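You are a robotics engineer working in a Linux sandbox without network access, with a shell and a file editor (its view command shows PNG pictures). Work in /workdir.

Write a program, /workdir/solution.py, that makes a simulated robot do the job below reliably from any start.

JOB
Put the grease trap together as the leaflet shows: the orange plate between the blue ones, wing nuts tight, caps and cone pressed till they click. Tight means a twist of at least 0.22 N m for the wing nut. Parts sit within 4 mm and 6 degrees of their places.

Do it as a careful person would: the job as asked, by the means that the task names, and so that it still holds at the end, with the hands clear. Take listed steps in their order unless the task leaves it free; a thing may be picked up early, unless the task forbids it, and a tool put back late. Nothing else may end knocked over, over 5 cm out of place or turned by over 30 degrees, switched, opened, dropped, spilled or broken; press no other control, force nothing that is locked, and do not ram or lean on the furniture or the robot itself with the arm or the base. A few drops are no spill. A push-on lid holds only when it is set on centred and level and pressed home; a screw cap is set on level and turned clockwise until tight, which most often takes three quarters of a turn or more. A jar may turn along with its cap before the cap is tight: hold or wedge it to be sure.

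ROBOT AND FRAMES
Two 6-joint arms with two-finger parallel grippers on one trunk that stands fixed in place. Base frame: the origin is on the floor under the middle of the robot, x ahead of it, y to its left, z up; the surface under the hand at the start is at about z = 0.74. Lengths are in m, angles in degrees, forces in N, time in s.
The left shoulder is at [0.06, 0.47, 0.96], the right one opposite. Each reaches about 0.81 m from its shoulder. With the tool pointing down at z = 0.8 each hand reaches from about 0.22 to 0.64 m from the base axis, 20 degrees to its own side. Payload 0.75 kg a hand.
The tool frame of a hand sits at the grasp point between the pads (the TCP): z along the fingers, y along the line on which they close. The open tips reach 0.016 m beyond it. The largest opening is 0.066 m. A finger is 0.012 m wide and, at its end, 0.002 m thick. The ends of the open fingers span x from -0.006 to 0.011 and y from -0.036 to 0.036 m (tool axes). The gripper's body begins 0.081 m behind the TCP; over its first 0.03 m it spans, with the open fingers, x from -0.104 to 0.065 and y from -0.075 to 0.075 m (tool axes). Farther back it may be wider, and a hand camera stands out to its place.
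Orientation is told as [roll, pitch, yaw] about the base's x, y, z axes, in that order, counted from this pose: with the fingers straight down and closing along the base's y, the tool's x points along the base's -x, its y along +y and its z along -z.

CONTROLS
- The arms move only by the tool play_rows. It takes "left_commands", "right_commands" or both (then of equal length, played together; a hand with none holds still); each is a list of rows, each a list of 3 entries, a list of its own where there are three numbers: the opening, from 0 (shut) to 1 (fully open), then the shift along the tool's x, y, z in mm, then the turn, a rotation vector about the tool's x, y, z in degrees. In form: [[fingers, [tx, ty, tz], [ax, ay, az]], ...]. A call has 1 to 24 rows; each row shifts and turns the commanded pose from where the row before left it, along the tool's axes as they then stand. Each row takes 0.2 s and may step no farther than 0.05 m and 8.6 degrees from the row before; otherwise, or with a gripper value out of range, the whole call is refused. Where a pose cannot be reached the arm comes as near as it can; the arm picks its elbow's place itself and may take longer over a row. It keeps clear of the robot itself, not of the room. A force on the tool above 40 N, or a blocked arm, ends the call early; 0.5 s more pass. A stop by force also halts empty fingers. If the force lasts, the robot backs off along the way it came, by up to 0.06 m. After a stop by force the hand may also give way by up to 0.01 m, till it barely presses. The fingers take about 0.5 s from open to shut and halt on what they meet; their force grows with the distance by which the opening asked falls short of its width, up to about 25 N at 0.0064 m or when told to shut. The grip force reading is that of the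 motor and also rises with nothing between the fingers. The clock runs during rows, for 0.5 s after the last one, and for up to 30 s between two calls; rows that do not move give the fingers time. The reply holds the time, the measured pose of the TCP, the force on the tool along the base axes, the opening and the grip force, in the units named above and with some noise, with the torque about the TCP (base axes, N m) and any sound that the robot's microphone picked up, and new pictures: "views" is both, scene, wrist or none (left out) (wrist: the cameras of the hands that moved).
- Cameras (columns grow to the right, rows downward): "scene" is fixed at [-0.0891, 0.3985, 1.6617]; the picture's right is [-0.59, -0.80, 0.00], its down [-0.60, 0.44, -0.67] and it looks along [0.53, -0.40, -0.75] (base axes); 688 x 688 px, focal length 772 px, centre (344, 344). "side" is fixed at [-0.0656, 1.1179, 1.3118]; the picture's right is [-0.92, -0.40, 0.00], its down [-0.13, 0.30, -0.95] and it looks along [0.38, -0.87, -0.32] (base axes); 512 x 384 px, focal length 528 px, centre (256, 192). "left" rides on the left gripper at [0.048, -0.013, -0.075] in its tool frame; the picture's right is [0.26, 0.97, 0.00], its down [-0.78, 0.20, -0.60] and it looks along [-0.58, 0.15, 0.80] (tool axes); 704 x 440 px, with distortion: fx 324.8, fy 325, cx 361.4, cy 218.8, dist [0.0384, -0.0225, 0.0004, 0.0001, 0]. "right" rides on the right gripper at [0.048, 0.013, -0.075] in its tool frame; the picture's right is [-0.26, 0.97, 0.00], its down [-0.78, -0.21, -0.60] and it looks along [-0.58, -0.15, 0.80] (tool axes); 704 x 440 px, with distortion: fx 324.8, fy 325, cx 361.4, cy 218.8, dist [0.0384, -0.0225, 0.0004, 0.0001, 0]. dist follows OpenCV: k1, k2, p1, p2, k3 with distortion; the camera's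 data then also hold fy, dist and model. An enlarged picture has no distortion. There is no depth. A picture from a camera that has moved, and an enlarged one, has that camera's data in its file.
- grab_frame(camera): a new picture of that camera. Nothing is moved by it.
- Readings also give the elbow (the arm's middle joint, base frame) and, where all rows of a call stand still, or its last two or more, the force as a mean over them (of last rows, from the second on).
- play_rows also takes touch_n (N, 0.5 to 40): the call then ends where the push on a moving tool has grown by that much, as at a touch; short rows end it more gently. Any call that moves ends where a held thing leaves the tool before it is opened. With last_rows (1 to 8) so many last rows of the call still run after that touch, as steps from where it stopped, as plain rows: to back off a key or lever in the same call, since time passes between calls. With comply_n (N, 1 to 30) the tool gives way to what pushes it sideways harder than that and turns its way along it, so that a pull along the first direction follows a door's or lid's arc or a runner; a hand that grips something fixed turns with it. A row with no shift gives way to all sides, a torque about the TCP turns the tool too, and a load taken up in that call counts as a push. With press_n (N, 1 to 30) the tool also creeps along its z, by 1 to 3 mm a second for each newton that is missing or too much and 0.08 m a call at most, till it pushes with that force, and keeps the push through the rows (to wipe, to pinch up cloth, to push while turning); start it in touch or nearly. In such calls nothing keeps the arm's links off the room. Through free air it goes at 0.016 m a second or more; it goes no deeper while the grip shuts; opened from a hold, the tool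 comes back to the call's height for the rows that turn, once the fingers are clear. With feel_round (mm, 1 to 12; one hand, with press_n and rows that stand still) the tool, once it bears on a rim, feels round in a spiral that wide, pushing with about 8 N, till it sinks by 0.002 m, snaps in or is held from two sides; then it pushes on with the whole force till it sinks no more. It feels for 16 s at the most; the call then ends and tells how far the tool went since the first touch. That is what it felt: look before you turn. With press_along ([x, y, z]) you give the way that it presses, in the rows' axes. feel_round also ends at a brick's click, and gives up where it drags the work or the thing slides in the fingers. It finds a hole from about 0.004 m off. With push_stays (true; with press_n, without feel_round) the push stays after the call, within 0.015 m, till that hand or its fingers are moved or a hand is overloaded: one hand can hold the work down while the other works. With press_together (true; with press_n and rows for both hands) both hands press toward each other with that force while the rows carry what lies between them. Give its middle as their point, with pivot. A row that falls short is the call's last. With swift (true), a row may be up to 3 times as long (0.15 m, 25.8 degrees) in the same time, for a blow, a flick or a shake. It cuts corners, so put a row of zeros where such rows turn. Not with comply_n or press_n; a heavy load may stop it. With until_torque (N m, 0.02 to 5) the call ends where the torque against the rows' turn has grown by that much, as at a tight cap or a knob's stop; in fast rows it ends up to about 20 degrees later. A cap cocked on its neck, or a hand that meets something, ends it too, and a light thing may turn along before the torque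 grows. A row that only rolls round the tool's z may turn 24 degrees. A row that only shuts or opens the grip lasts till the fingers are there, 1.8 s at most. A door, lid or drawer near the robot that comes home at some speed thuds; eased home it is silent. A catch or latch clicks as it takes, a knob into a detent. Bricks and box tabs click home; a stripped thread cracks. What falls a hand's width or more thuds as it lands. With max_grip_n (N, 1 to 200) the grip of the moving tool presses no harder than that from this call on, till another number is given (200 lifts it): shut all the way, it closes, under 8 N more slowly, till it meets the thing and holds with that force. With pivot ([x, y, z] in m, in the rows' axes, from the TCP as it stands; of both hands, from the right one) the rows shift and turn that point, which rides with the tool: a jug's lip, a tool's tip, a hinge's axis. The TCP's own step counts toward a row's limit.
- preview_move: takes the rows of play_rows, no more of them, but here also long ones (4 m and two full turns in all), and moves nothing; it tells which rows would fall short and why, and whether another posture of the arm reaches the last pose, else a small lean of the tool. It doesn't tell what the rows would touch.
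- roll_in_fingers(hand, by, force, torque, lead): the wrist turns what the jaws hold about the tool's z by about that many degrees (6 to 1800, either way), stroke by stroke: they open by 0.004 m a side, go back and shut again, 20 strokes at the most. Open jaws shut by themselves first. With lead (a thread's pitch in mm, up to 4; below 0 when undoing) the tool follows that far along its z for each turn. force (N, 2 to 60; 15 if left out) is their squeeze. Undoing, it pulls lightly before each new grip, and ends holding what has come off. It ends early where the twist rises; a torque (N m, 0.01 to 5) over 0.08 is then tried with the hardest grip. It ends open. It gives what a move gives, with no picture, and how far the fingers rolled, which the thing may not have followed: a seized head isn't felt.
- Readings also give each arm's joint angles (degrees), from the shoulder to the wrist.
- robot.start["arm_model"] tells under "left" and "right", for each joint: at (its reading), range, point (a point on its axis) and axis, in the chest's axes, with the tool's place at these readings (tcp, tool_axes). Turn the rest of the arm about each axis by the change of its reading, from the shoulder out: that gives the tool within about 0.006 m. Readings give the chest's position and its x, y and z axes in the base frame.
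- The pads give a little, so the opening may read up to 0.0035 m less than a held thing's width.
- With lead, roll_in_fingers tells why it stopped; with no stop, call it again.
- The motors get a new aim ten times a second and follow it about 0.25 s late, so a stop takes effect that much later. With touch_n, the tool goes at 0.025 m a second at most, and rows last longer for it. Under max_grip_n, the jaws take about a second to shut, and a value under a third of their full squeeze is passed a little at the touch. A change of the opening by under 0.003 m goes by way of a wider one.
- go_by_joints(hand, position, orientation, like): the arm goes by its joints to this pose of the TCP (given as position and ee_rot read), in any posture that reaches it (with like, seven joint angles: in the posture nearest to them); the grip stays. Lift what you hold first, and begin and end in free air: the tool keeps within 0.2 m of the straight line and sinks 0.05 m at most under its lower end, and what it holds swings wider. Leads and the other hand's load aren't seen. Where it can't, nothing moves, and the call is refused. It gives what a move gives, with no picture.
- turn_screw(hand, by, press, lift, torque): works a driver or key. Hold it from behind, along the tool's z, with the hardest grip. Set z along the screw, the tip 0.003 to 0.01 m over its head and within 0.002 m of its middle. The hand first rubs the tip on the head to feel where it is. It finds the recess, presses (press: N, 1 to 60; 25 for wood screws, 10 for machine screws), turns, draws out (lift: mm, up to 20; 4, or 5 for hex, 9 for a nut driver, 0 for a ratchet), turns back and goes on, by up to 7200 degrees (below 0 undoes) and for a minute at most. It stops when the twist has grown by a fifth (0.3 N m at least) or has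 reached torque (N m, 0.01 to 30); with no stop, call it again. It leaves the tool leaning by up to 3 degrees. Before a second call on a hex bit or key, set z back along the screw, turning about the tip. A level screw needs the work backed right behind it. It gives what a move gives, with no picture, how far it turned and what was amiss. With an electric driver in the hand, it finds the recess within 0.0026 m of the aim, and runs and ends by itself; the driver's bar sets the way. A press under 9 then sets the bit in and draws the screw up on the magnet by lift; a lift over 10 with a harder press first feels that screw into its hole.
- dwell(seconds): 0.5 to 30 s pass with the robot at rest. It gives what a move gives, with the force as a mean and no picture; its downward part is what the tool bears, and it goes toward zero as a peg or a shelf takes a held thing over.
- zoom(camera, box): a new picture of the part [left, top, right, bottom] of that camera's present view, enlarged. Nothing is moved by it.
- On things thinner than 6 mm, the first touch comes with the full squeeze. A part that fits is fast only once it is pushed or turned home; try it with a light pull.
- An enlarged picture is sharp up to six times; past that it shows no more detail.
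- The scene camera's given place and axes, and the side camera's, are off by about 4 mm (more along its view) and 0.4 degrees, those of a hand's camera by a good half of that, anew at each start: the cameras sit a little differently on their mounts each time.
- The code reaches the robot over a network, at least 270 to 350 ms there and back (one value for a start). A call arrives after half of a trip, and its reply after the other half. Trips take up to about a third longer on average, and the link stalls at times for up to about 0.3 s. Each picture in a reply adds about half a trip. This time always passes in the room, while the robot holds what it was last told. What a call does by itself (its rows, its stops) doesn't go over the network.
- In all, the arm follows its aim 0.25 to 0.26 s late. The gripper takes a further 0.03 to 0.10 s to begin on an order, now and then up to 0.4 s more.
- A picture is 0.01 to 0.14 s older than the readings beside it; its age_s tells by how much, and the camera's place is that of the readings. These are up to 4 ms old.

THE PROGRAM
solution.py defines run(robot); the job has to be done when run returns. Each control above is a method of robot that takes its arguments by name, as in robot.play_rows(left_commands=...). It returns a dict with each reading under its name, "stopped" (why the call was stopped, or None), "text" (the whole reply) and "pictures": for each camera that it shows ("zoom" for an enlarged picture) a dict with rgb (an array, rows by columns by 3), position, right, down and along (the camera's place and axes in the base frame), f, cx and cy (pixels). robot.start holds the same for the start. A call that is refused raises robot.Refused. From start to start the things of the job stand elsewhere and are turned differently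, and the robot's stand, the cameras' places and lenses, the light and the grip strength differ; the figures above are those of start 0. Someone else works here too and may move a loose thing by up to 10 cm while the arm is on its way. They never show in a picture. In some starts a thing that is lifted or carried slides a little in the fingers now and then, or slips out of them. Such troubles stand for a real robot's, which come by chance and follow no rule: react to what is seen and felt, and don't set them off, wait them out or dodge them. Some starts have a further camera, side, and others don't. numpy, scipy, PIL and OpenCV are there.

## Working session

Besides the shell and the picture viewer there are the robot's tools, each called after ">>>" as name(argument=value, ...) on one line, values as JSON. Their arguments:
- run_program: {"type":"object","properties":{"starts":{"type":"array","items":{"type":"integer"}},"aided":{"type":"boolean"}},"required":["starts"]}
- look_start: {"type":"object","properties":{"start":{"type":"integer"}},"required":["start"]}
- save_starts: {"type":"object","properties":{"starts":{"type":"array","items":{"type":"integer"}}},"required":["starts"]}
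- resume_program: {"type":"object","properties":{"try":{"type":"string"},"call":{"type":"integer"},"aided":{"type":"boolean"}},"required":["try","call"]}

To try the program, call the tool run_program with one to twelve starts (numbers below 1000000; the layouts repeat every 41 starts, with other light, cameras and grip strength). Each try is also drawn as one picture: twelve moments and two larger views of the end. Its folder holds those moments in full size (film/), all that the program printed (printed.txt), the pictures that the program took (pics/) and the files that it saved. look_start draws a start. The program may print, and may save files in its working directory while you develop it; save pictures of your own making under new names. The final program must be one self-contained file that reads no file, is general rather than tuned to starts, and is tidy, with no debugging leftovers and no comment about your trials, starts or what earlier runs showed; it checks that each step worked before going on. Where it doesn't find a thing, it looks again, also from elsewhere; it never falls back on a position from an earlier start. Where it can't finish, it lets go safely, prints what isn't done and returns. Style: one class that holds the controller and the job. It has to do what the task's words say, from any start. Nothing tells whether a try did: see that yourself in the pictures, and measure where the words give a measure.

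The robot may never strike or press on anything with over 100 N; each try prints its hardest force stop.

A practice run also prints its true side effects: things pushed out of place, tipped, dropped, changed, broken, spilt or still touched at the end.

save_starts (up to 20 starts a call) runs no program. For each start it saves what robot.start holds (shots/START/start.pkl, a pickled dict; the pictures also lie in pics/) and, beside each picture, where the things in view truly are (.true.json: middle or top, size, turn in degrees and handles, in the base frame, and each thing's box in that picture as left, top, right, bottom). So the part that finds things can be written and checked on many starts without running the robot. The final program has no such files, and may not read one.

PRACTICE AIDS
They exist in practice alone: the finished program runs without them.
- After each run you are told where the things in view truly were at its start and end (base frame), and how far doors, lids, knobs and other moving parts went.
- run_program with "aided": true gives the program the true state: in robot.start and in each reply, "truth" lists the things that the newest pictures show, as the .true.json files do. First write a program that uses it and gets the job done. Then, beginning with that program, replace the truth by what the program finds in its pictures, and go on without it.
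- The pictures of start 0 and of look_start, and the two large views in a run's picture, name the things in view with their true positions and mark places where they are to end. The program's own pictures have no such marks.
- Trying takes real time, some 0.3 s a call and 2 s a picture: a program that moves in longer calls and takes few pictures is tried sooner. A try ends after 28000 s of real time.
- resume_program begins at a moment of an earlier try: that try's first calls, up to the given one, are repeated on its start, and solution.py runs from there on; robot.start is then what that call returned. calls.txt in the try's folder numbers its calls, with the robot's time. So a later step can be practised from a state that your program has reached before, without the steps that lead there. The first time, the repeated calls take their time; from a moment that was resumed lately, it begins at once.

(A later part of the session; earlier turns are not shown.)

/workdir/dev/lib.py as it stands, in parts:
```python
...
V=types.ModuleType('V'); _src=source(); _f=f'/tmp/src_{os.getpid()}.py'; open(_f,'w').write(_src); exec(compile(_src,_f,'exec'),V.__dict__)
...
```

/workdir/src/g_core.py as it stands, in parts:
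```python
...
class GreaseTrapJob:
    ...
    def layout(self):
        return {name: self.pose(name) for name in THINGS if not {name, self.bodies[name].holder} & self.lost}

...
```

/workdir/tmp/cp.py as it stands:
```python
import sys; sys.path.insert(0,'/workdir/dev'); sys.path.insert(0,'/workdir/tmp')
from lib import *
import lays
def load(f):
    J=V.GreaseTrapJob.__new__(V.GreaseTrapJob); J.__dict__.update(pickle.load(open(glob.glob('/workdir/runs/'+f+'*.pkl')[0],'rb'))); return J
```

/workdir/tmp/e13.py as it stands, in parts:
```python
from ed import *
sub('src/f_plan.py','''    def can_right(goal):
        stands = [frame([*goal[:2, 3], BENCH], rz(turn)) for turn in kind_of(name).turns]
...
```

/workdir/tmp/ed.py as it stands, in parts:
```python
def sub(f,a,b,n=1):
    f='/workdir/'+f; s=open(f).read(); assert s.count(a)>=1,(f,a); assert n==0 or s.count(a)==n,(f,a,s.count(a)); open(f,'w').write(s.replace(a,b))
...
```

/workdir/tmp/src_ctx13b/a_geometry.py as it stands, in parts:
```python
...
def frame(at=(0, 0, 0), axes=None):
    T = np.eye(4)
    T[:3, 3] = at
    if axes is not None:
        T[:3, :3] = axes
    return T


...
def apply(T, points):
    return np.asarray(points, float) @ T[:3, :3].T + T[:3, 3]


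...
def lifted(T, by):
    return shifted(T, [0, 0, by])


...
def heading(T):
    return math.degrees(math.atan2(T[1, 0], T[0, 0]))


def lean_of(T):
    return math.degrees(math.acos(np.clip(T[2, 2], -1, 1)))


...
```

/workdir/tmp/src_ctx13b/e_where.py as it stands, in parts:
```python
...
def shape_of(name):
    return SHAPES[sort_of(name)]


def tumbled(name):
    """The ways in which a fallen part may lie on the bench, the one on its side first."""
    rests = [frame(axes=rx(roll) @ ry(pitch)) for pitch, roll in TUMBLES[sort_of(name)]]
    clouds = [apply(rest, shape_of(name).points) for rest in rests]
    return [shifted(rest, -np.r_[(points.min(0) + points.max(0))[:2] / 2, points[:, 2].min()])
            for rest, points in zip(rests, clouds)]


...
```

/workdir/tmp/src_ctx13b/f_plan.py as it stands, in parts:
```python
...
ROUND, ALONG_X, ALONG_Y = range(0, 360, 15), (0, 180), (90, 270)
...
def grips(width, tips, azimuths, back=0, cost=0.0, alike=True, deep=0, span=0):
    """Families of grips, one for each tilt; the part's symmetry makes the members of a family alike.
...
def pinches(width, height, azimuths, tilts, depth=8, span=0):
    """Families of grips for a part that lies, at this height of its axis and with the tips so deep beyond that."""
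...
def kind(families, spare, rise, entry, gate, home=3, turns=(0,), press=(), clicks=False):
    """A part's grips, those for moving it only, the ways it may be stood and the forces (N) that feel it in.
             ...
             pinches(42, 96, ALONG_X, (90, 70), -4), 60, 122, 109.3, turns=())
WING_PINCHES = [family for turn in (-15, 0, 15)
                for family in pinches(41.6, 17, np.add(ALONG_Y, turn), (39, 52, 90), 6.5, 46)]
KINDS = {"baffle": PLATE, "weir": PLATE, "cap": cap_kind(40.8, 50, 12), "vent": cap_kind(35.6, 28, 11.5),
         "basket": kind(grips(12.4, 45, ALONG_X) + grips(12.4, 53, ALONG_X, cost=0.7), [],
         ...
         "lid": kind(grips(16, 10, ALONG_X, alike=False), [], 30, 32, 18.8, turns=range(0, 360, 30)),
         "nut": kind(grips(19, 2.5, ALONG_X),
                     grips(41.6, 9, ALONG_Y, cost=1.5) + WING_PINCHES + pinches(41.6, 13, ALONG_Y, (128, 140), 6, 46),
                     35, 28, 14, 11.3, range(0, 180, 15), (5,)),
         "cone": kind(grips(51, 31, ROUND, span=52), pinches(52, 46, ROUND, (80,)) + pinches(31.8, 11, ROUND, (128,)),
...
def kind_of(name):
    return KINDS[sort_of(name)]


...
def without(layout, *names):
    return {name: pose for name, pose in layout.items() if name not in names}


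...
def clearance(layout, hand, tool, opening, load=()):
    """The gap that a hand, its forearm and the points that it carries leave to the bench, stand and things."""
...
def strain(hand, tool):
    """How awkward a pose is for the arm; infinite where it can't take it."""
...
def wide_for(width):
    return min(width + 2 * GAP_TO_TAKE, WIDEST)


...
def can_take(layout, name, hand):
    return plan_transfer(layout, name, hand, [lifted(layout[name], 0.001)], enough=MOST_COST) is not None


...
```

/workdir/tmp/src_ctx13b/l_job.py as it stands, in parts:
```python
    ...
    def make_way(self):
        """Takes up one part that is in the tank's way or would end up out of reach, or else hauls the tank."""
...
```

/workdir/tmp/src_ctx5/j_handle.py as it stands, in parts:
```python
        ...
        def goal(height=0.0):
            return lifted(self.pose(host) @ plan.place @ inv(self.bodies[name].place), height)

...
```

```bash
cd /workdir; grep -n -B6 -A4 "!! " runs/045_start90/log.txt | cut -c1-230 | head -120
```

```text
301-[191 t418 r639]  drive r  3 to [ 0.56 -0.19  0.88] miss [-0.85  0.79 -2.23] [ 0.5  0.3 -0.4] F [3.8 0.4 2.3] op 16.9 
302-[192 t420 r641]  drive r  2 to [ 0.56 -0.19  0.86] miss [ 0.98 -0.55  2.7 ] [-0.1 -0.3  0.1] F [ 1.  -0.1  2.9] op 16.9 
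303-[193 t421 r642]  drive r  1 to [ 0.56 -0.19  0.86] miss [ 0.45 -0.05  0.49] [ 0.  -0.1 -0.1] F [ 1.  -0.8  2.6] op 16.9 
304-[194 t422 r644]  opening 0 [2.6, 2.8]
305-[195 t425 r649]  drive l 10 to [ 0.56 -0.    0.87] miss [ -3.26  -0.23 -10.31] [1.3 0.7 0.1] F [ -1.   -0.6 -12.6] op 3.0 {'free': False}
306-[195 t425 r649]  drive r 10 to [ 0.56 -0.19  0.88] miss [ -3.63   0.12 -10.38] [-1.   1.1  0.1] F [  6.    3.2 -10. ] op 2.8 {'free': False}
307:[196 t427 r653]   !! play_rows stopped in row 5 (left hand): the force on the tool passed its limit at 40 N (the readings are from after the stop); the commanded pose is now the measured one {}
308:[199 t432 r662]   !! play_rows stopped in row 8 (left hand): the force on the tool passed its limit at 40 N (the readings are from after the stop); the commanded pose is now the measured one {}
309-[202 t436 r670]  drive l  4 to [0.53 0.01 0.87] miss [ -1.04   0.25 -13.  ] [ 0.6 -0.1 -0.6] F [ 28.7 -19.4 -11.8] op 2.9 {'free': False}
310-[202 t436 r670]  drive r  4 to [ 0.54 -0.18  0.88] miss [ -4.75   0.57 -13.53] [-1.   1.4 -0.2] F [  3.2   2.4 -15.6] op 3.3 {'free': False}
311:[203 t437 r672]   !! play_rows stopped in row 3 (left hand): the force on the tool passed its limit at 40 N (the readings are from after the stop); the commanded pose is now the measured one {}
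312-[206 t441 r681]  drive l  4 to [0.51 0.02 0.87] miss [ -0.84   0.13 -12.65] [ 0.4 -0.1 -0.5] F [ 26.6 -19.8 -15.4] op 2.7 {'free': False}
313-[206 t441 r681]  drive r  4 to [ 0.51 -0.17  0.88] miss [ -4.46   0.02 -13.61] [-1.   1.4 -0.3] F [ 13.9   6.5 -11.3] op 3.3 {'free': False}
314:[207 t443 r685]   !! play_rows stopped in row 3 (left hand): the force on the tool passed its limit at 40 N (the readings are from after the stop); the commanded pose is now the measured one {}
315-[210 t447 r693]  drive l  4 to [0.48 0.03 0.87] miss [ -1.29   0.21 -11.32] [ 0.5  0.1 -0.5] F [ 20.5 -14.6 -14.5] op 2.7 {'free': False}
316-[210 t447 r693]  drive r  4 to [ 0.48 -0.16  0.88] miss [ -4.83   0.42 -12.54] [-1.   1.3 -0.3] F [ 13.4   8.3 -12.7] op 2.6 {'free': False}
317-[211 t449 r697]  drive l  4 to [0.46 0.04 0.87] miss [ -2.74  -0.84 -10.03] [0.4 0.6 0.1] F [ 18.2 -13.9 -16.2] op 2.7 {'free': False}
318-[211 t449 r697]  drive r  4 to [ 0.46 -0.15  0.88] miss [ -4.05  -0.67 -11.37] [-0.9  1.2  0.2] F [ 13.8   8.7 -12.1] op 2.6 {'free': False}
--
643-[439 t818 r1312]    pipe       ok  m0.71 n316 s1 step [-0.01 -0.07 -0.18] [-0.05 -0.09 -0.24] 
644-[440 t821 r1315]  drive r  1 to [ 0.43 -0.11  0.85] miss [-0.92  0.72 -0.07] [-0.3  0.1  0.2] F [ -8.8 -10.    0. ] op 34.3 
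645-[441 t822 r1318]  drive r  1 to [ 0.43 -0.11  0.84] miss [0.67 0.83 1.51] [ 0.2  0.  -0.1] F [5.3 6.1 0.2] op 34.3 
646-[442 t824 r1320]  drive r  1 to [ 0.43 -0.11  0.84] miss [-0.23 -0.58 -1.29] [ 0.1  0.  -0.1] F [0.9 0.6 2.3] op 34.3 
647-[443 t825 r1322]  drive r  1 to [ 0.43 -0.11  0.84] miss [-0.23 -0.58 -1.69] [ 0.   0.1 -0.1] F [-7.9 -7.9  0.6] op 34.3 
648-[444 t826 r1325]  drive r  1 to [ 0.43 -0.11  0.84] miss [ 0.27 -0.27  0.12] [-0.1  0.1 -0.1] F [-2.6 -1.2 -3.8] op 34.3 
649:[445 t843 r1365]   !! play_rows stopped in row 4 (right hand): it sank and bears again, or is held from two sides; the commanded pose is now the measured one {'the right tool went since the first touch': [0.0024, 0.0021, -0.00
650-[445 t843 r1365] PRESS 9 height 15.1 clicked set() [-6.   -6.5  -0.5   0.1  -0.12  0.04]
651-[447 t844 r1370] picture v089_right.jpg
652-[447 t844 r1370]    pipe       ok  m0.77 n292 s4 step [-0.15 -0.09  5.56] [ 0.06  0.38 -0.6 ] WIDE 
653-[447 t844 r1370]    tank       ok  m0.69 n206 s12 step [ 0.66 -0.67  1.69] [ 0.4  -0.17  0.03] 
--
667-[454 t851 r1391]    tank       ok  m0.69 n262 s4 step [ 0.46 -0.13 -0.  ] [-0.22 -0.06  0.1 ] 
668-[454 t851 r1391]    pipe       ok  m0.69 n305 s3 step [-0.33  0.01 -0.11] [-0.11  0.27 -0.27] 
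669-[455 t854 r1395]  drive r  1 to [ 0.43 -0.11  0.84] miss [-0.05  0.69 -1.2 ] [-0.   0.3 -0.2] F [-7.6 -8.6  0.5] op 32.7 
670-[456 t855 r1397]  drive r  1 to [ 0.43 -0.11  0.84] miss [1.45 0.43 0.83] [-0.  -0.3  0.1] F [10.4 10.7 -2.9] op 32.7 
671-[457 t856 r1400]  drive r  1 to [ 0.43 -0.11  0.84] miss [0.55 0.52 0.72] [ 0.1 -0.2  0.2] F [-2.4 -2.4  2.4] op 32.7 
672-[458 t858 r1402]  drive r  1 to [ 0.43 -0.11  0.84] miss [-0.04 -0.19  0.61] [-0.   0.   0.1] F [-4.1 -4.6  0.1] op 32.7 
673:[459 t862 r1411]   !! play_rows stopped in row 4 (right hand): it sank and bears again, or is held from two sides; the commanded pose is now the measured one {'the right tool went since the first touch': [-0.0003, 0.001, -0.01
674-[459 t862 r1411] PRESS 9 height -1.2 clicked set() [-3.2  -2.9   0.4   0.18 -0.12  0.01]
675-[461 t863 r1416] picture v094_right.jpg
676-[461 t863 r1416]    pipe       ok  m0.90 n160 s2 step [-0.7  -1.95 -0.28] [-2.47  0.77  0.22] WIDE 
677-[461 t863 r1416]    tank       ok  m0.78 n53 s10 step [-0.28  8.81  0.67] [-0.02  0.35  7.47] WIDE 
--
724-[489 t918 r1497]  drive r  1 to [ 0.43 -0.1   0.85] miss [0.6  0.36 0.7 ] [ 0.1 -0.1 -0. ] F [-0.5  0.9  3.2] op 38.3 {'free': False}
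725-[490 t919 r1499]  drive r  1 to [ 0.43 -0.1   0.85] miss [-0.29 -0.55 -0.5 ] [-0.1  0.  -0. ] F [-1.  -0.5  3.1] op 38.3 {'free': False}
726-[491 t920 r1502]  drive r  1 to [ 0.43 -0.1   0.84] miss [0.7  0.56 0.2 ] [ 0.1 -0.1 -0. ] F [0.9 0.7 3.3] op 38.3 {'free': False}
727-[492 t921 r1504]  drive r  1 to [ 0.43 -0.1   0.84] miss [-0.31  0.16  0.1 ] [ 0.2 -0.1 -0. ] F [1.2 0.8 2.1] op 38.3 {'free': False}
728-[493 t923 r1507]  drive r  1 to [ 0.43 -0.1   0.84] miss [0.49 0.67 1.9 ] [ 0.3 -0.3 -0.1] F [-2.9 -5.   2.8] op 38.3 {'free': False}
729-[494 t924 r1509]  drive r  1 to [ 0.43 -0.1   0.84] miss [0.98 1.18 3.5 ] [ 0.5 -0.4 -0.1] F [1.8 2.1 7.9] op 38.3 {'free': False}
730:[495 t925 r1513]   !! play_rows None {'heard': 'snap'}
731-[495 t925 r1513]  drive r  1 to [ 0.43 -0.1   0.84] miss [-0.7 -1.   0.7] [ 0.1 -0.1  0. ] F [-3.5 -3.8 12.1] op 38.3 {'rest': 2, 'free': False, 'push': [0, 0, -6]}
732-[495 t925 r1513] RESTS 0.2
733-[496 t927 r1515]  drive r  1 to [ 0.43 -0.1   0.84] miss [-0.2  -0.1   0.11] [-0.1 -0.1 -0. ] F [3.5 4.4 6.8] op 38.3 {'free': False, 'push': [0, 0, -6]}
734-[497 t929 r1519]  opening 48.8 [48.4]
--
819-[556 t1032 r1675]    tank       ok  m0.72 n77 s14 step [-0.08 -0.12  0.26] [-0.35 -0.08 -0.06] 
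820-[557 t1032 r1677] picture v117_left.jpg
821-[557 t1032 r1677]    nut in     ok  m0.66 n205 s1 step [ 0.02 -0.02 -0.07] [-0.   -0.03 -0.1 ] 
822-[558 t1035 r1680]  drive l  1 to [0.43 0.14 0.9 ] miss [-0.28  0.05 -0.87] [ 0.1  0.3 -0.1] F [-3.5  3.7  1.2] op 17.8 
823-[559 t1036 r1682]  drive l  1 to [0.43 0.14 0.9 ] miss [ 0.84 -0.94  1.5 ] [-0.2  0.  -0.1] F [10.  -8.8  0. ] op 17.8 
824-[560 t1037 r1684]  drive l  1 to [0.43 0.14 0.9 ] miss [-0.26  0.28  0.52] [-0.   0.2 -0.1] F [ 2.6 -2.5  3.4] op 17.8 
825:[561 t1056 r1725]   !! play_rows None {'the left tool went since the first touch': [-0.0004, 0.0002, -0.0002]}
826-[561 t1056 r1725] PRESS 5 height 7.7 clicked {'cap'} [ 18.1  -15.6    4.1    0.04   0.26   0.07]
827-[563 t1057 r1731] picture v118_left.jpg
828-[563 t1057 r1731]    nut in     ok  m0.61 n195 s9 step [ 0.48  0.01 -0.05] [ 0.04  0.18 -0.25] 
829-[563 t1057 r1731] RESTS 7.5
--
901-[615 t1214 r2036] picture v126_left.jpg
902-[615 t1214 r2036]    rack       ok  m0.77 n262 s1 step [-0.3  -0.46  0.27] [ 0.19  0.05 -0.11] 
903-[615 t1214 r2036]    lid        ok  m0.59 n245 s0 step [0.21 0.13 0.09] [-0.04 -0.04 -0.01] 
904-[615 t1214 r2036]    nut in     ok  m0.62 n162 s1 step [ 0.04  0.07 -0.08] [-0.12 -0.16 -0.18] 
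905-[616 t1217 r2038]  drive l  4 to [0.43 0.14 0.88] miss [-1.22 -1.01  0.16] [-0.  -0.1  0.1] F [ 2.  -1.2  3.2] op 43.8 
906-[617 t1218 r2040]  drive l  1 to [0.43 0.14 0.88] miss [-0.03  0.38 -1.14] [0.  0.  0.1] F [-6.9  6.4  1.3] op 43.8 
907:[618 t1221 r2046]   !! play_rows stopped in row 10 (left hand): the torque grew by the amount asked; the commanded pose is now the measured one {}
908-[618 t1221 r2046]  stroke q6 5.3 twist -0.11 T [-0.04  0.14 -0.11] F [0.4 0.  0.2] op 17.5 at [430.12 143.19 883.03]
909-[620 t1224 r2054]  stroke q6 10.4 twist 0.17 T [-0.23 -0.08  0.16] F [-2.2  0.4 -3. ] op 17.5 at [430.02 143.08 883.04]
910-[621 t1225 r2058]  stroke q6 15.8 twist 0.20 T [-0.14 -0.07  0.2 ] F [-1.   1.1 -3.1] op 17.5 at [429.82 142.88 883.04]
911-[622 t1227 r2062]  stroke q6 21.8 twist 0.29 T [-0.11 -0.21  0.29] F [-2.3  1.6 -2.2] op 17.5 at [429.71 142.77 883.04]
--
953-[649 t1276 r2153]    tank       BAD m0.70 n17 s4 step [-0.23 -0.07 -0.  ] [-0.28 -0.1  -0.02] 
954-[649 t1276 r2153]    nut out    ok  m0.69 n192 s1 step [-0.03 -0.05  0.08] [-0.16 -0.03 -0.15] 
955-[650 t1281 r2156]  drive r  1 to [ 0.43 -0.16  0.9 ] miss [-1.27  1.18 -0.81] [-0.1 -0.1  0. ] F [ 7.2  5.3 -0.1] op 17.8 
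956-[651 t1282 r2158]  drive r  1 to [ 0.43 -0.16  0.9 ] miss [-0.09  0.08 -0.22] [ 0.1 -0.1  0.2] F [-2.7 -1.8  0.7] op 17.8 
957-[652 t1283 r2160]  drive r  1 to [ 0.43 -0.16  0.9 ] miss [0.21 0.18 1.68] [ 0.1 -0.1  0.2] F [ 0.5 -0.3  3.1] op 17.8 
958-[653 t1285 r2162]  drive r  1 to [ 0.43 -0.16  0.9 ] miss [ 0.09  0.37 -0.82] [ 0.1  0.1 -0.2] F [-1.4 -1.6  3.6] op 17.8 
959:[654 t1303 r2208]   !! play_rows None {'the right tool went since the first touch': [-0.0002, -0.0001, -0.0003]}
960-[654 t1303 r2208] PRESS 5 height 8.5 clicked {'cap'} [ -4.9  -10.3    9.1    0.17  -0.18  -0.02]
961-[656 t1304 r2214] picture v135_right.jpg
962-[656 t1304 r2214]    nut out    ok  m0.65 n188 s4 step [0.27 0.24 0.12] [-0.22 -0.1  -0.02] 
963-[656 t1304 r2214]    tank       BAD m0.83 n12 s3 step [-0.94 -0.06 -0.39] [-0.26  0.02 -0.01] 
--
1026-[704 t1449 r2509]  stroke q6 89.7 twist 0.09 T [-0.02 -0.16  0.09] F [-1.6 -2.9  5.2] op 18.2 at [ 425.97 -161.77  882.46]
1027-[705 t1454 r2516]  stroke q6 -90.1 twist -0.00 T [-0.09 -0.03  0.  ] F [ 3.3  2.9 -2.6] op 43.8 at [ 425.12 -161.74  918.13]
1028-[706 t1454 r2518] picture v143_right.jpg
1029-[706 t1454 r2518]    lid        ok  m0.71 n431 s1 step [-0.39 -0.39  0.34] [ 0.01 -0.13 -0.19] 
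1030-[706 t1454 r2518]    nut out    ok  m0.57 n171 s0 step [-0.2  -0.01  0.15] [-0.04  0.06  1.1 ] 
1031-[707 t1457 r2520]  drive r  4 to [ 0.42 -0.16  0.88] miss [-0.25  0.79  0.28] [ 0.1  0.1 -0.2] F [ 0.7 -0.1  3. ] op 43.8 
1032:[708 t1460 r2527]   !! play_rows stopped in row 9 (right hand): the torque grew by the amount asked; the commanded pose is now the measured one {}
1033-[708 t1460 r2527]  stroke q6 10.3 twist -0.20 T [ 0.06 -0.15 -0.2 ] F [-2.4 -0.8 -0.3] op 17.5 at [ 426.08 -160.44  883.48]
1034-[710 t1463 r2534]  stroke q6 14.4 twist 0.33 T [-0.06 -0.29  0.32] F [-0.4 -1.1  0.1] op 17.5 at [ 426.36 -160.32  883.49]
1035-[711 t1464 r2539]  stroke q6 20.2 twist 0.27 T [-0.28  0.09  0.27] F [4.8 2.4 2.7] op 17.5 at [ 426.55 -160.41  883.49]
1036-[712 t1466 r2542]  stroke q6 26.0 twist 0.34 T [-0.18  0.15  0.34] F [6.3 2.9 3. ] op 17.6 at [ 427.03 -160.5   883.49]
--
1081-[746 t1529 r2646]  drive r  1 to [0.43 0.08 0.92] miss [-0.03 -0.14 -0.93] [-0.3  0.1  0.2] F [-2.1 -1.9  1.7] op 50.9 {'free': False}
1082-[747 t1530 r2648]  drive r  1 to [0.43 0.08 0.92] miss [0.06 0.07 2.07] [-0.2  0.1  0.2] F [ 4.   4.2 -2.3] op 50.9 {'free': False}
1083-[748 t1532 r2650]  drive r  1 to [0.43 0.08 0.92] miss [0.82 0.61 3.88] [ 0.1 -0.3  0.1] F [-0.9 -2.3  1.4] op 50.9 {'free': False}
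1084-[749 t1533 r2653]  drive r  1 to [0.43 0.08 0.92] miss [ 0.8  -0.08  1.27] [-0.  -0.2  0.1] F [1.3 1.6 3.2] op 50.9 {'free': False}
1085-[750 t1534 r2656]  drive r  1 to [0.43 0.08 0.91] miss [0.88 0.53 2.56] [ 0.1 -0.2  0.1] F [-0.8 -0.8  5.3] op 50.9 {'free': False}
1086-[751 t1536 r2659]  drive r  1 to [0.43 0.08 0.91] miss [1.16 1.04 3.29] [ 0.3 -0.2  0. ] F [2.4 2.3 5.8] op 50.9 {'free': False}
1087:[752 t1537 r2663]   !! play_rows None {'heard': 'snap'}
1088-[752 t1537 r2663]  drive r  1 to [0.43 0.08 0.91] miss [-0.28 -1.12  0.98] [-0.2  0.3  0.1] F [ 1.1  0.7 12.7] op 50.9 {'rest': 2, 'free': False, 'push': [0, 0, -6]}
1089-[752 t1537 r2663] RESTS 0.3
1090-[753 t1538 r2667]  drive r  1 to [0.43 0.08 0.91] miss [-0.28 -0.22  0.2 ] [-0.3  0.2  0.1] F [4.  8.2 4.3] op 50.9 {'free': False, 'push': [0, 0, -6]}
1091-[754 t1541 r2672]  opening 60.0 [59.9]
--
1126-[778 t1583 r2736]  drive r  1 to [ 0.43 -0.1   0.9 ] miss [0.08 0.35 0.79] [ 0.1 -0.2 -0.2] F [1.6 1.1 1.8] op 34.6 {'free': False}
1127-[779 t1584 r2738]  drive r  1 to [ 0.43 -0.1   0.89] miss [0.57 0.75 3.29] [ 0.3 -0.3 -0.2] F [-0.1  1.1  3.9] op 34.6 {'free': False}
1128-[780 t1586 r2740]  drive r  1 to [ 0.43 -0.1   0.89] miss [0.45 0.04 2.19] [ 0.1 -0.3 -0. ] F [0.2 0.7 4.4] op 34.6 {'free': False}
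1129-[781 t1587 r2744]  drive r  1 to [ 0.43 -0.1   0.89] miss [0.73 0.03 1.58] [ 0.2 -0.2 -0.1] F [0.9 1.3 2.7] op 34.6 {'free': False}
1130-[782 t1588 r2747]  drive r  1 to [ 0.43 -0.1   0.88] miss [0.81 0.12 2.77] [ 0.2 -0.2 -0.1] F [1.7 0.2 3.6] op 34.6 {'free': False}
```

```bash
cd /workdir/tmp; cat > t47.py <<'E'
from cp import *
J=load('045_start92/cp_141_')
L=J.layout()
for n,T in L.items(): print(n,T[:3,3].round(3),round(V.heading(T)),round(V.lean_of(T)))
print(J.bench, J.way.way[-1][:3,3], J.fallen.keys())
T=L['nut out']; print(T.round(3)); print(V.apply(T,V.shape_of('nut').cloud)[:,2].min())
for h in V.HANDS: print(h,V.can_take(L,'nut out',h))
part=V.kind_of('nut')
for h in V.HANDS:
  for f in part.families+part.spare:
    for g in f.grips:
        tool=T@g; s=V.strain(h,tool)
        if s<20:
            w=V.wide_for(f.span)
            print(h,round(f.width*1000),'tilt',round(180-V.lean_of(g)),'lean',round(180-V.lean_of(tool)),'strain',round(s,1),round(V.strain(h,V.lifted(tool,.035)),1),'clear',round(V.clearance(V.without(L,'nut out'),h,tool,w)*1000,1),'own',round(V.clearance({'nut out':T},h,tool,w)*1000,1))
E
OMP_NUM_THREADS=1 python t47.py; cd ..; sed -n '/TAKE vent/,$p' runs/045_start92/log.txt | grep -v " drive " | cut -c1-170 | head -60
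```

```text
tank [0.59 0.01 0.74] -90 0
rack [0.73 0.3  0.74] -129 0
lid [ 0.55 -0.34  0.74] -15 0
basket [0.51 0.3  0.74] -96 0
baffle in [0.7  0.26 0.75] -129 0
baffle out [0.73 0.3  0.75] -129 0
weir [0.77 0.34 0.75] -129 0
cone [ 0.55 -0.53  0.74] 75 0
cap [ 0.43 -0.49  0.74] -45 0
pipe [ 0.38 -0.18  0.74] 111 0
vent [ 0.51 -0.21  0.74] -30 0
nut in [0.43 0.43 0.74] 0 0
nut out [ 0.42 -0.01  0.75] -135 90
[[ 0.31 -0.69]
 [ 0.67  0.7 ]] [0.39 0.02 0.74] dict_keys(['nut out'])
[[-0.7  -0.08 -0.71  0.42]
 [-0.71 -0.08  0.7  -0.01]
 [-0.12  0.99 -0.    0.75]
 [ 0.    0.    0.    1.  ]]
0.7433272690380828
left False
right False
left 42 tilt 35 lean 55 strain 5.8 5.7 clear -30.0 own -30.0
left 42 tilt 42 lean 49 strain 5.4 5.3 clear -30.0 own -30.0
left 42 tilt 49 lean 42 strain 4.5 3.9 clear -30.0 own -30.0
left 42 tilt 35 lean 55 strain 6.4 6.3 clear -30.0 own -30.0
left 42 tilt 39 lean 54 strain 4.2 4.0 clear -30.0 own -30.0
left 42 tilt 39 lean 54 strain 4.3 4.0 clear -30.0 own -30.0
left 42 tilt 52 lean 43 strain 2.3 2.2 clear -30.0 own -30.0
left 42 tilt 52 lean 43 strain 2.0 1.8 clear -30.0 own -30.0
left 42 tilt 39 lean 52 strain 5.6 5.5 clear -30.0 own -30.0
left 42 tilt 39 lean 52 strain 6.1 5.9 clear -30.0 own -30.0
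left 42 tilt 52 lean 39 strain 3.6 3.0 clear -30.0 own -30.0
left 42 tilt 52 lean 39 strain 3.2 2.4 clear -30.0 own -30.0
left 42 tilt 90 lean 7 strain 2.1 2.2 clear -30.0 own -30.0
left 42 tilt 90 lean 7 strain 1.6 1.4 clear -30.0 own -30.0
left 42 tilt 90 lean 8 strain 1.1 0.9 clear -30.0 own -30.0
right 42 tilt 52 lean 43 strain 2.2 1.7 clear -30.0 own -30.0
right 42 tilt 52 lean 43 strain 2.5 2.1 clear -30.0 own -30.0
right 42 tilt 90 lean 22 strain 0.4 0.4 clear -30.0 own -30.0
right 42 tilt 90 lean 22 strain 0.5 0.5 clear -30.0 own -30.0
right 42 tilt 90 lean 7 strain 0.6 0.5 clear -30.0 own -30.0
right 42 tilt 90 lean 7 strain 0.6 0.5 clear -30.0 own -30.0
right 42 tilt 128 lean 38 strain 2.0 1.7 clear -6.4 own 7.4
right 42 tilt 128 lean 38 strain 1.9 1.5 clear -7.2 own 7.5
[121 t252 r465] TAKE vent right tilt 0 cost 0.4
[123 t259 r475] picture v036_right.jpg
[123 t259 r475]    vent       ok  m0.87 n164 s10 step [ 0.26 -0.93  0.25] [-0.56  0.79 -0.06] 
[123 t259 r475]    pipe       ok  m0.71 n33 s2 step [ 0.08  0.29 -0.66] [0.24 0.04 0.05] 
[123 t259 r475]    nut out    ok  m0.82 n106 s5 step [-0.7  -0.21  2.7 ] [ 2.7  -3.79  0.53] 
[126 t264 r481]  opening 0 [34.7]
[128 t267 r486] picture v037_right.jpg
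[128 t267 r486]    vent       ok  m0.91 n136 s1 step [-0.63 -0.47 -0.84] [-0.8   0.94 -0.23] 
[128 t267 r486] SET DOWN vent right [ 0.51 -0.21  0.74]
[131 t277 r504] picture v038_right.jpg
[131 t277 r504]    lid        ok  m0.69 n264 s2 step [-0.73  1.21  0.57] [-0.14  0.02 -0.07] 
[131 t277 r505]    vent       ok  m0.80 n133 s1 step [-0.02  0.1   0.33] [-0.08  0.01  0.12] 
[137 t287 r517]  opening 43.6 [43.6]
[140 t290 r522] picture v039_right.jpg
[140 t290 r522]    lid        ok  m0.71 n480 s2 step [-0.34  0.48 -0.59] [-0.09  0.27 -0.09] 
[140 t290 r522]    vent       ok  m0.80 n169 s6 step [-0.2   1.17  0.6 ] [ 0.43 -0.18 -0.09] 
[140 t290 r523] SETBACK there is no room for the nut out
[141 t293 r525] CHECKPOINT setback
[141 t293 r525] RECOVER
[143 t296 r528]  opening 73.5 [65.5]
[145 t300 r532] SETBACK there is no room for the nut out
[146 t302 r534] CHECKPOINT setback
[146 t302 r534] RECOVER
[148 t304 r536]  opening 73.5 [65.5]
[150 t308 r541] SETBACK there is no room for the nut out
[151 t310 r542] CHECKPOINT setback
[151 t310 r542] RECOVER
[153 t312 r545]  opening 73.5 [65.5]
[155 t316 r550] SETBACK there is no room for the nut out
[156 t318 r552] CHECKPOINT setback
[156 t318 r552] RECOVER
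[156 t318 r552] SETBACK there is no room for the nut out
[157 t320 r554] CHECKPOINT setback
[157 t320 r554] RECOVER
[157 t320 r555] SETBACK there is no room for the nut out
[158 t323 r557] CHECKPOINT setback
[158 t323 r557] RECOVER
[158 t323 r558] SETBACK there is no room for the nut out
[159 t325 r559] CHECKPOINT setback
[159 t325 r559] RECOVER
[159 t325 r560] SETBACK there is no room for the nut out
[160 t327 r562] CHECKPOINT setback
[160 t327 r562] RECOVER
[160 t327 r563] SETBACK there is no room for the nut out
[161 t329 r565] CHECKPOINT setback
[161 t329 r565] RECOVER
[161 t329 r566] SETBACK there is no room for the nut out
[162 t332 r568] CHECKPOINT setback
[162 t332 r568] RECOVER
[162 t332 r569] SETBACK there is no room for the nut out
[163 t334 r571] CHECKPOINT setback
[163 t334 r571] RECOVER
[163 t334 r572] SETBACK there is no room for the nut out
[164 t336 r574] CHECKPOINT setback
[164 t336 r574] RECOVER
[164 t336 r575] SETBACK there is no room for the nut out
[165 t338 r576] CHECKPOINT setback
[165 t338 r576] RECOVER
[165 t338 r577] SETBACK there is no room for the nut out
[166 t340 r580] CHECKPOINT setback
```

View /workdir/runs/045_start92/v031_left.jpg

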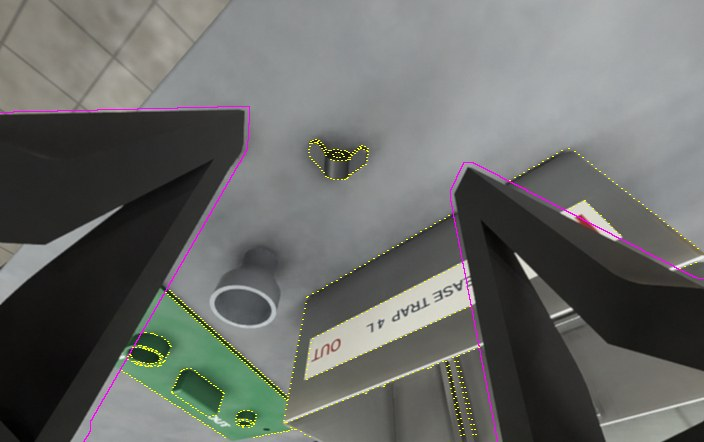

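```bash
cd /workdir/tmp; cat > t48.py <<'E'
from cp import *
import time
J=load('045_start92/cp_141_')
L=J.layout()
t0=time.time()
J.take=lambda p:print('take',p.name,p.hand,round(p.cost,1),p.goal[:3,3].round(3),round(V.lean_of(p.goal)))
try: J.make_way()
except V.Setback as e: print(e)
print('time',time.time()-t0)
rng=np.random.default_rng(0)
for name in ('nut out','pipe','cap','vent','cone'):
  for k,rest in enumerate(V.tumbled(name)):
    ok=0;N=30;bad=[]
    for i in range(N):
        roll=rng.uniform(-19,19) if name=='nut out' and k==0 else rng.uniform(-4,4) if name=='nut out' else rng.uniform(0,360)
        R=V.rz(rng.uniform(0,360))@V.rx(rng.normal()*2.5)@V.ry(rng.normal()*2.5)@rest[:3,:3]@V.rz(roll)
        T=V.frame([rng.uniform(.35,.5),rng.uniform(-.3,.3),0],R); T[2,3]+=.74-V.apply(T,V.shape_of(name).points)[:,2].min()+rng.normal()*.0007
        c=any(V.can_take({name:T},name,h) for h in V.HANDS); ok+=c
        if not c: bad.append(round(roll))
    print(name,k,ok,'/',N,bad,flush=True)
E
OMP_NUM_THREADS=1 python t48.py
cat > e13d.py <<'E'
from ed import *
sub('src/f_plan.py','''WING_PINCHES = [family for turn in (-15, 0, 15)
                for family in pinches(41.6, 17, np.add(ALONG_Y, turn), (39, 52, 90), 6.5, 46)]
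''','''ROLLED = [np.add(ALONG_Y, turn) for turn in sorted(range(-18, 19, 6), key=abs)]
WING_PINCHES = [family for azimuths in ROLLED for family in pinches(41.6, 17, azimuths, (39, 52, 90), 6, 46)
                + pinches(41.6, 13, azimuths, (128, 140), 6, 46)]
''')
sub('src/f_plan.py','''         "nut": kind(grips(19, 2.5, ALONG_X),
                     grips(41.6, 9, ALONG_Y, cost=1.5) + WING_PINCHES + pinches(41.6, 13, ALONG_Y, (128, 140), 6, 46),
''','''         "nut": kind(grips(19, 2.5, ALONG_X), grips(41.6, 9, ALONG_Y, cost=1.5) + WING_PINCHES,
''')
E
python e13d.py; OMP_NUM_THREADS=1 python t48.py
```

```text
there is no room for the nut out
time 0.9540607929229736
nut out 0 18 / 30 [9, -14, 7, -7, 19, 8, -16, -8, 8, 6, 6, -12]
nut out 1 28 / 30 [-4, 0]
nut out 2 21 / 30 [-3, 1, 4, 2, -3, -2, 1, -4, 1]
pipe 0 30 / 30 []
pipe 1 30 / 30 []
cap 0 30 / 30 []
cap 1 30 / 30 []
vent 0 30 / 30 []
vent 1 30 / 30 []
cone 0 30 / 30 []
cone 1 30 / 30 []
take nut out left 5.4 [0.39 0.26 0.75] 90
time 7.647642374038696
nut out 0 30 / 30 []
nut out 1 30 / 30 []
nut out 2 25 / 30 [-3, 4, 2, -3, 1]
pipe 0 30 / 30 []
pipe 1 30 / 30 []
cap 0 30 / 30 []
cap 1 30 / 30 []
vent 0 30 / 30 []
vent 1 30 / 30 []
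cone 0 30 / 30 []
cone 1 30 / 30 []
```

```bash
cd /workdir; awk '/TAKE pipe/{c++} c>=1{print; n++} n>175{exit}' runs/045_start93/log.txt | cut -c1-180
```

```text
[345 t652 r1031] TAKE pipe left tilt 28 cost 5.0
[347 t662 r1041]  drive l 32 to [0.42 0.26 0.88] miss [2.89 0.01 4.81] [-0.1 -1.  -0.1] F [ 2.  -1.3  3.8] op 65.9 {'rest': 2}
[348 t662 r1043] picture v066_left.jpg
[348 t662 r1043]    rack       ok  m0.82 n597 s1 step [ 0.54 -0.28  0.88] [ 0.    0.   -0.13] 
[348 t662 r1043]    tank       ok  m0.82 n130 s6 step [1.73 0.8  0.67] [-0.12 -0.08  0.27] 
[348 t662 r1043]    pipe       ok  m0.74 n263 s7 step [-0.22 -0.99 -0.37] [ 0.13  0.07 -0.15] 
[348 t662 r1043]    nut in     ok  m0.91 n156 s6 step [0.1  0.34 0.07] [ 0.12  0.05 -0.65] 
[349 t664 r1045]  drive l  4 to [0.42 0.26 0.85] miss [-0.23 -0.98  0.42] [-0.1 -0.1 -0.1] F [ 2.9 -1.   3. ] op 50.0 
[350 t666 r1047]  drive l  2 to [0.42 0.26 0.83] miss [ 0.01 -0.91 -0.23] [-0.1  0.2  0. ] F [ 0.9 -0.7  3.3] op 50.0 
[351 t668 r1049]  opening 0 [0.1]
[351 t668 r1049] SETBACK the fingers missed the pipe
[352 t669 r1051] CHECKPOINT setback
[352 t669 r1051] RECOVER
[353 t670 r1052]  drive l  1 to [0.42 0.26 0.83] miss [-0.1   0.1  -0.09] [ 0.  -0.1 -0.3] F [ 0.2 -0.7 -0.8] op 0.1 {'free': False}
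[354 t672 r1053]  opening 8.1 [8.0]
[355 t674 r1055]  drive l  5 to [0.42 0.26 0.86] miss [-1.08  2.85 -1.48] [ 0.8 -0.   0. ] F [-0.4 -0.7 -6. ] op 8.0 
[356 t676 r1057]  drive l  3 to [0.42 0.26 0.88] miss [-0.3   0.16  0.02] [ 0.2 -0.1 -0.3] F [ 0.   0.7 -5.6] op 65.8 {'rest': 2}
[356 t676 r1058] TAKE pipe left tilt 20 cost 5.1
[357 t680 r1062]  drive l  9 to [0.42 0.26 0.88] miss [ 0.16 -0.59  1.17] [-0.1 -0.1 -0.3] F [ 1.  -0.1 -4.8] op 65.8 {'rest': 2}
[358 t680 r1064] picture v067_left.jpg
[358 t680 r1064]    rack       ok  m0.84 n609 s0 step [0.12 0.03 0.7 ] [ 0.06 -0.01 -0.02] 
[358 t680 r1064]    pipe       BAD m0.12 n300 s3 step [-0.44  0.39 -0.62] [ 0.05 -0.11 -0.03] 
[358 t680 r1064]    nut in     ok  m0.56 n132 s2 step [ 3.    0.77 -0.42] [ 0.14 -0.09 -0.94] WIDE 
[358 t680 r1064] SETBACK not where it was: pipe
[359 t682 r1065] CHECKPOINT setback
[359 t682 r1065] RECOVER
[360 t683 r1067]  drive l  1 to [0.42 0.26 0.88] miss [-1.29 -1.03  0.24] [-0.2  0.2  0.1] F [ 0.5  0.5 -0.4] op 65.8 {'free': False}
[361 t684 r1068]  opening 73.8 [65.8]
[362 t686 r1070]  drive l  5 to [0.42 0.25 0.91] miss [-0.85 -1.06 -1.9 ] [-0.1  0.4 -0.1] F [ 0.4 -0.1 -5.6] op 65.8 
[363 t688 r1072]  drive l  3 to [0.42 0.25 0.93] miss [-0.75  0.57  0.57] [ 0.1 -0.   0.2] F [-0.3 -0.3 -5.4] op 65.8 {'rest': 2}
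[363 t688 r1072] FIND {'pipe'}
[365 t695 r1078]  drive l 25 to [0.25 0.54 0.96] miss [ 1.07 -1.25  3.34] [-0.1 -0.8  0.1] F [0.  1.5 3.5] op 65.8 {'rest': 2}
[366 t695 r1080] picture v068_scene.jpg
[366 t695 r1080]    lid        ok  m0.78 n526 s1 step [-0.05 -0.12 -0.04] [ 0.03 -0.02  0.04] 
[366 t695 r1080]    rack       ok  m0.78 n421 s3 step [ 0.44 -0.47 -0.18] [ 0.01 -0.03 -0.05] 
[366 t695 r1080]    tank       ok  m0.70 n371 s1 step [ 0.14 -0.21 -0.06] [-0.09  0.   -0.  ] 
[366 t695 r1081]   confirm pipe scene [ 0.86 -0.28  0.74] -134
[366 t695 r1081]   -> False
[366 t695 r1081]   confirm pipe scene [ 0.89 -0.27  0.74] -135
[366 t695 r1081]   -> False
[366 t695 r1081]   confirm pipe scene [ 0.75 -0.16  0.74] -127
[366 t695 r1081]   -> False
[367 t695 r1083] picture v069_scene.jpg
[368 t695 r1088] picture v070_scene.jpg
[369 t695 r1096] picture v071_scene.jpg
[370 t695 r1098] picture v072_scene.jpg
[371 t695 r1100] picture v073_side.jpg
[371 t695 r1100]    lid        ok  m0.76 n154 s2 step [ 1.03  7.93 -2.65] [0.02 0.16 0.08] 
[371 t695 r1100]    rack       ok  m0.72 n103 s5 step [-5.9   0.12 -0.24] [-0.09 -0.08  0.31] 
[372 t695 r1101] picture v074_side.jpg
[373 t695 r1104] picture v075_side.jpg
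[374 t695 r1110] picture v076_side.jpg
[375 t695 r1111] picture v077_side.jpg
[378 t723 r1125]  drive r 51 to [ 0.33 -0.12  0.99] miss [ 2.21 -1.58 -7.59] [-0.4  0.9 -0.4] F [-6.4 -8.  -2. ] op 66.1 {'rest': 2}
[379 t723 r1127] picture v078_right.jpg
[379 t723 r1127]    lid        ok  m0.78 n334 s1 step [0.64 0.24 0.9 ] [-0.11 -0.03  0.02] 
[379 t723 r1127]    tank       ok  m0.67 n263 s6 step [-1.03 -1.2  -1.17] [-0.05  0.12  0.19] 
[380 t723 r1129] picture v079_right.jpg
[381 t723 r1133] picture v080_right.jpg
[382 t723 r1139] picture v081_right.jpg
[383 t723 r1142] picture v082_right.jpg
[384 t723 r1144] picture v083_right.jpg
[385 t723 r1147] picture v084_right.jpg
[386 t735 r1152]  drive r 15 to [ 0.33 -0.42  0.99] miss [0.96 0.91 1.85] [-0.3 -0.4  0.7] F [7.2 1.4 1.4] op 66.1 {'rest': 2}
[387 t735 r1155] picture v085_right.jpg
[387 t735 r1156]    lid        ok  m0.64 n498 s1 step [ 0.11 -0.14  1.24] [-0.11 -0.06  0.13] 
[388 t735 r1158] picture v086_right.jpg
[389 t735 r1160] picture v087_right.jpg
[390 t735 r1165] picture v088_right.jpg
[391 t735 r1167] picture v089_right.jpg
[392 t735 r1170] picture v090_right.jpg
[392 t735 r1171]    pipe       ok  m0.50 n171 s1 step [ 4.21 -1.23 -4.  ] [-0.25  0.25 -0.16] 
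[393 t745 r1176]  drive r 15 to [ 0.61 -0.34  0.9 ] miss [ 0.36 -1.94 -6.69] [-0.4  0.8 -0.2] F [-15.5  -4.4  -2.3] op 66.1 {'rest': 2}
[394 t745 r1178] picture v091_right.jpg
[394 t745 r1178]    lid        ok  m0.65 n114 s0 step [-0.8  -0.22  0.04] [-0.02  0.06 -0.03] 
[394 t745 r1179]    pipe       ok  m0.54 n89 s3 step [-1.09  3.14  4.32] [ 0.13 -0.29 -4.51] 
[394 t745 r1179] TAKE pipe right tilt 45 cost 5.4
[396 t754 r1190]  drive r 28 to [ 0.66 -0.33  0.83] miss [-1.56  0.41 -2.06] [-0.4  0.3 -0.3] F [-4.3  0.3  2.6] op 66.1 {'rest': 2}
[397 t754 r1193] picture v092_right.jpg
[397 t754 r1193]    rack       ok  m0.63 n303 s2 step [-4.48 -0.07  2.57] [ 0.22 -0.24  0.39] 
[397 t754 r1193]    pipe       BAD m0.02 n30 s0 step [-0.35  0.19  0.14] [0.27 0.33 0.13] 
[397 t754 r1193] SETBACK not where it was: pipe
[398 t756 r1195] CHECKPOINT setback
[398 t756 r1195] RECOVER
[399 t757 r1197]  drive r  1 to [ 0.66 -0.33  0.83] miss [-0.45 -0.58 -0.47] [-0.3  0.3  0.1] F [-3.8  1.3 -1. ] op 66.1 {'free': False}
[400 t759 r1198]  opening 74.1 [66.1]
[401 t761 r1200]  drive r  5 to [ 0.66 -0.33  0.85] miss [-0.81 -0.93 -0.89] [-0.4  0.2  0.3] F [ 1.8  0.6 -4.5] op 66.1 
[402 t763 r1203]  drive r  3 to [ 0.66 -0.33  0.88] miss [ 1.56 -1.21 -0.63] [-0.2 -0.2 -0.2] F [ 2.1  0.7 -5.5] op 66.1 {'rest': 2}
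[402 t763 r1203] FIND {'pipe'}
[405 t777 r1220]  drive r 42 to [ 0.04 -0.67  0.96] miss [4.52 0.82 5.21] [-1.4 -1.   0.2] F [ 0.7 -0.9  3.8] op 66.1 {'rest': 2}
[406 t777 r1222] picture v093_scene.jpg
[406 t777 r1222]    lid        ok  m0.79 n525 s1 step [-0.04 -0.11 -0.05] [ 0.03 -0.02  0.05] 
[406 t777 r1222]    rack       ok  m0.78 n423 s1 step [ 0.17 -0.15 -0.1 ] [ 0.01 -0.03 -0.  ] 
[406 t777 r1222]    tank       ok  m0.71 n370 s1 step [ 0.08 -0.04  0.  ] [-0.1   0.01 -0.04] 
[407 t777 r1226] picture v094_scene.jpg
[408 t777 r1230] picture v095_scene.jpg
[409 t777 r1237] picture v096_scene.jpg
[410 t777 r1239] picture v097_side.jpg
[410 t777 r1239]    lid        ok  m0.75 n154 s1 step [ 0.43  0.15 -0.07] [-0.01  0.09 -0.01] 
[410 t777 r1239]    rack       ok  m0.72 n106 s0 step [-0.06  0.07  0.14] [-0.   -0.   -0.04] 
[411 t777 r1241] picture v098_side.jpg
[412 t777 r1244] picture v099_side.jpg
[413 t777 r1249] picture v100_side.jpg
[414 t777 r1251] picture v101_side.jpg
[417 t802 r1268]  drive r 51 to [ 0.33 -0.12  0.99] miss [ 1.74 -2.92 -6.93] [-0.6  0.9 -0.2] F [-6.2 -7.6 -2.4] op 66.1 {'rest': 2}
[418 t802 r1270] picture v102_right.jpg
[418 t802 r1270]    lid        ok  m0.78 n344 s0 step [0.37 0.62 0.22] [ 0.01 -0.03 -0.01] 
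[418 t802 r1270]    tank       ok  m0.66 n259 s5 step [-0.84 -0.8  -0.78] [-0.03  0.17  0.12] 
[419 t802 r1273] picture v103_right.jpg
[420 t802 r1276] picture v104_right.jpg
[421 t802 r1282] picture v105_right.jpg
[422 t802 r1284] picture v106_right.jpg
[423 t802 r1287] picture v107_right.jpg
[424 t802 r1289] picture v108_right.jpg
[425 t813 r1295]  drive r 15 to [ 0.33 -0.42  0.99] miss [ 1.7  -0.07  2.6 ] [-0.3 -0.5  0.3] F [6.4 0.5 1. ] op 66.1 {'rest': 2}
[426 t813 r1297] picture v109_right.jpg
[426 t813 r1297]    lid        ok  m0.64 n498 s1 step [0.47 0.07 0.97] [-0.08 -0.1   0.09] 
[427 t813 r1299] picture v110_right.jpg
[428 t813 r1301] picture v111_right.jpg
[429 t813 r1307] picture v112_right.jpg
[430 t813 r1310] picture v113_right.jpg
[431 t822 r1315]  drive r 13 to [ 0.48 -0.25  0.99] miss [ 1.01 -1.48 -4.71] [-0.7  0.5  0. ] F [-10.   -4.8  -3.1] op 66.1 {'rest': 2}
[432 t822 r1317] picture v114_right.jpg
[432 t822 r1317]    rack       ok  m0.80 n229 s1 step [1.48 0.74 1.66] [ 0.18 -0.04 -0.05] 
[432 t822 r1317]    lid        ok  m0.75 n154 s2 step [-0.37 -0.52  1.17] [-0.04 -0.02  0.03] 
[433 t822 r1320] picture v115_right.jpg
[434 t822 r1323] picture v116_right.jpg
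[435 t822 r1329] picture v117_right.jpg
[436 t822 r1331] picture v118_right.jpg
[437 t822 r1334] picture v119_right.jpg
[438 t832 r1339]  drive r 13 to [ 0.33 -0.45  0.99] miss [0.12 1.01 3.65] [ 0.3 -0.5  0. ] F [5.9 1.8 1.8] op 66.1 {'rest': 2}
[439 t832 r1341] picture v120_right.jpg
[439 t832 r1342]    lid        ok  m0.59 n306 s0 step [ 0.77 -0.4   0.43] [ 0.02 -0.07  0.03] 
[439 t832 r1342]    tank       ok  m0.67 n164 s13 step [-0.03 -0.48 -0.07] [-0.39  0.07  0.06] 
[440 t832 r1344] picture v121_right.jpg
[441 t832 r1347] picture v122_right.jpg
[442 t832 r1354] picture v123_right.jpg
[443 t832 r1356] picture v124_right.jpg
[443 t832 r1356]    pipe       ok  m0.50 n184 s10 step [-14.21 -13.67  11.24] [-1.4   2.51 -0.55] 
[444 t843 r1362]  drive r 14 to [ 0.59 -0.51  0.92] miss [ 0.05 -0.18 -4.36] [0.2 0.3 0.1] F [-13.3   2.   -0.7] op 66.1 {'rest': 2}
[445 t843 r1364] picture v125_right.jpg
[445 t843 r1364]    lid        ok  m0.58 n104 s0 step [-0.12  0.47  0.1 ] [0.08 0.02 0.11] 
[445 t843 r1364]    pipe       BAD m0.23 n87 s7 step [11.16  3.62 -0.65] [-2.93 -0.76 -4.13] 
[445 t843 r1364] SETBACK that wasn't the pipe
[446 t845 r1366] CHECKPOINT setback
[446 t845 r1366] RECOVER
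[447 t846 r1367]  drive r  1 to [ 0.59 -0.51  0.92] miss [-0.  -0.1  0.2] [ 0.  -0.  -0.1] F [ 2.3 -0.1  1.2] op 66.1 {'free': False}
[448 t847 r1368]  opening 74.1 [66.1]
[449 t849 r1371]  drive r  5 to [ 0.59 -0.51  0.94] miss [ 0.78 -0.89 -0.88] [-0.2  0.2 -0.1] F [ 0.7 -1.4 -5.2] op 66.1 
[450 t851 r1373]  drive r  3 to [ 0.59 -0.51  0.96] miss [ 0.14  0.44 -1.41] [ 0.2 -0.2 -0.3] F [ 2.5 -0.8 -4.1] op 66.1 {'rest': 2}
[450 t851 r1373] FIND {'pipe'}
[452 t861 r1383]  drive r 37 to [ 0.04 -0.67  0.96] miss [ 1.77 -0.09  4.23] [-1.1  0.1 -0.1] F [-0.8 -0.7  2.7] op 66.1 {'rest': 2}
[453 t861 r1386] picture v126_scene.jpg
[453 t861 r1386]    lid        ok  m0.79 n525 s1 step [-0.02 -0.11 -0.05] [ 0.03 -0.02  0.05] 
[453 t861 r1386]    rack       ok  m0.78 n426 s0 step [ 0.1  -0.09 -0.08] [ 0.01 -0.03  0.01] 
[453 t861 r1386]    tank       ok  m0.71 n369 s1 step [0.01 0.   0.02] [-0.1   0.01 -0.04] 
[454 t861 r1388] picture v127_scene.jpg
[455 t861 r1392] picture v128_scene.jpg
[456 t861 r1399] picture v129_scene.jpg
[457 t861 r1401] picture v130_scene.jpg
[458 t861 r1403] picture v131_side.jpg
[458 t861 r1403]    lid        ok  m0.76 n155 s0 step [ 0.17 -0.01 -0.  ] [-0.02  0.06 -0.02] 
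[458 t861 r1403]    rack       ok  m0.72 n106 s0 step [ 0.04  0.2  -0.05] [-0.01 -0.02 -0.04] 
[459 t861 r1404] picture v132_side.jpg
[460 t861 r1407] picture v133_side.jpg
[461 t861 r1412] picture v134_side.jpg
[464 t885 r1426]  drive r 51 to [ 0.33 -0.12  0.99] miss [ 2.87 -3.5  -6.47] [-0.7  0.8 -0.3] F [-7.1 -8.  -2.6] op 66.1 {'rest': 2}
[465 t885 r1428] picture v135_right.jpg
[465 t885 r1428]    lid        ok  m0.78 n351 s0 step [0.18 0.28 0.21] [-0.01 -0.   -0.01] 
[465 t885 r1428]    tank       ok  m0.67 n256 s5 step [-0.65 -0.58 -0.96] [-0.03  0.21  0.1 ] 
[466 t885 r1430] picture v136_right.jpg
[467 t885 r1434] picture v137_right.jpg
[468 t885 r1442] picture v138_right.jpg
[469 t885 r1444] picture v139_right.jpg
[470 t885 r1447] picture v140_right.jpg
[470 t885 r1447]    pipe       ok  m0.48 n402 s0 step [-0.31 -0.18  0.62] [-0.1   0.32 -0.23] 
```

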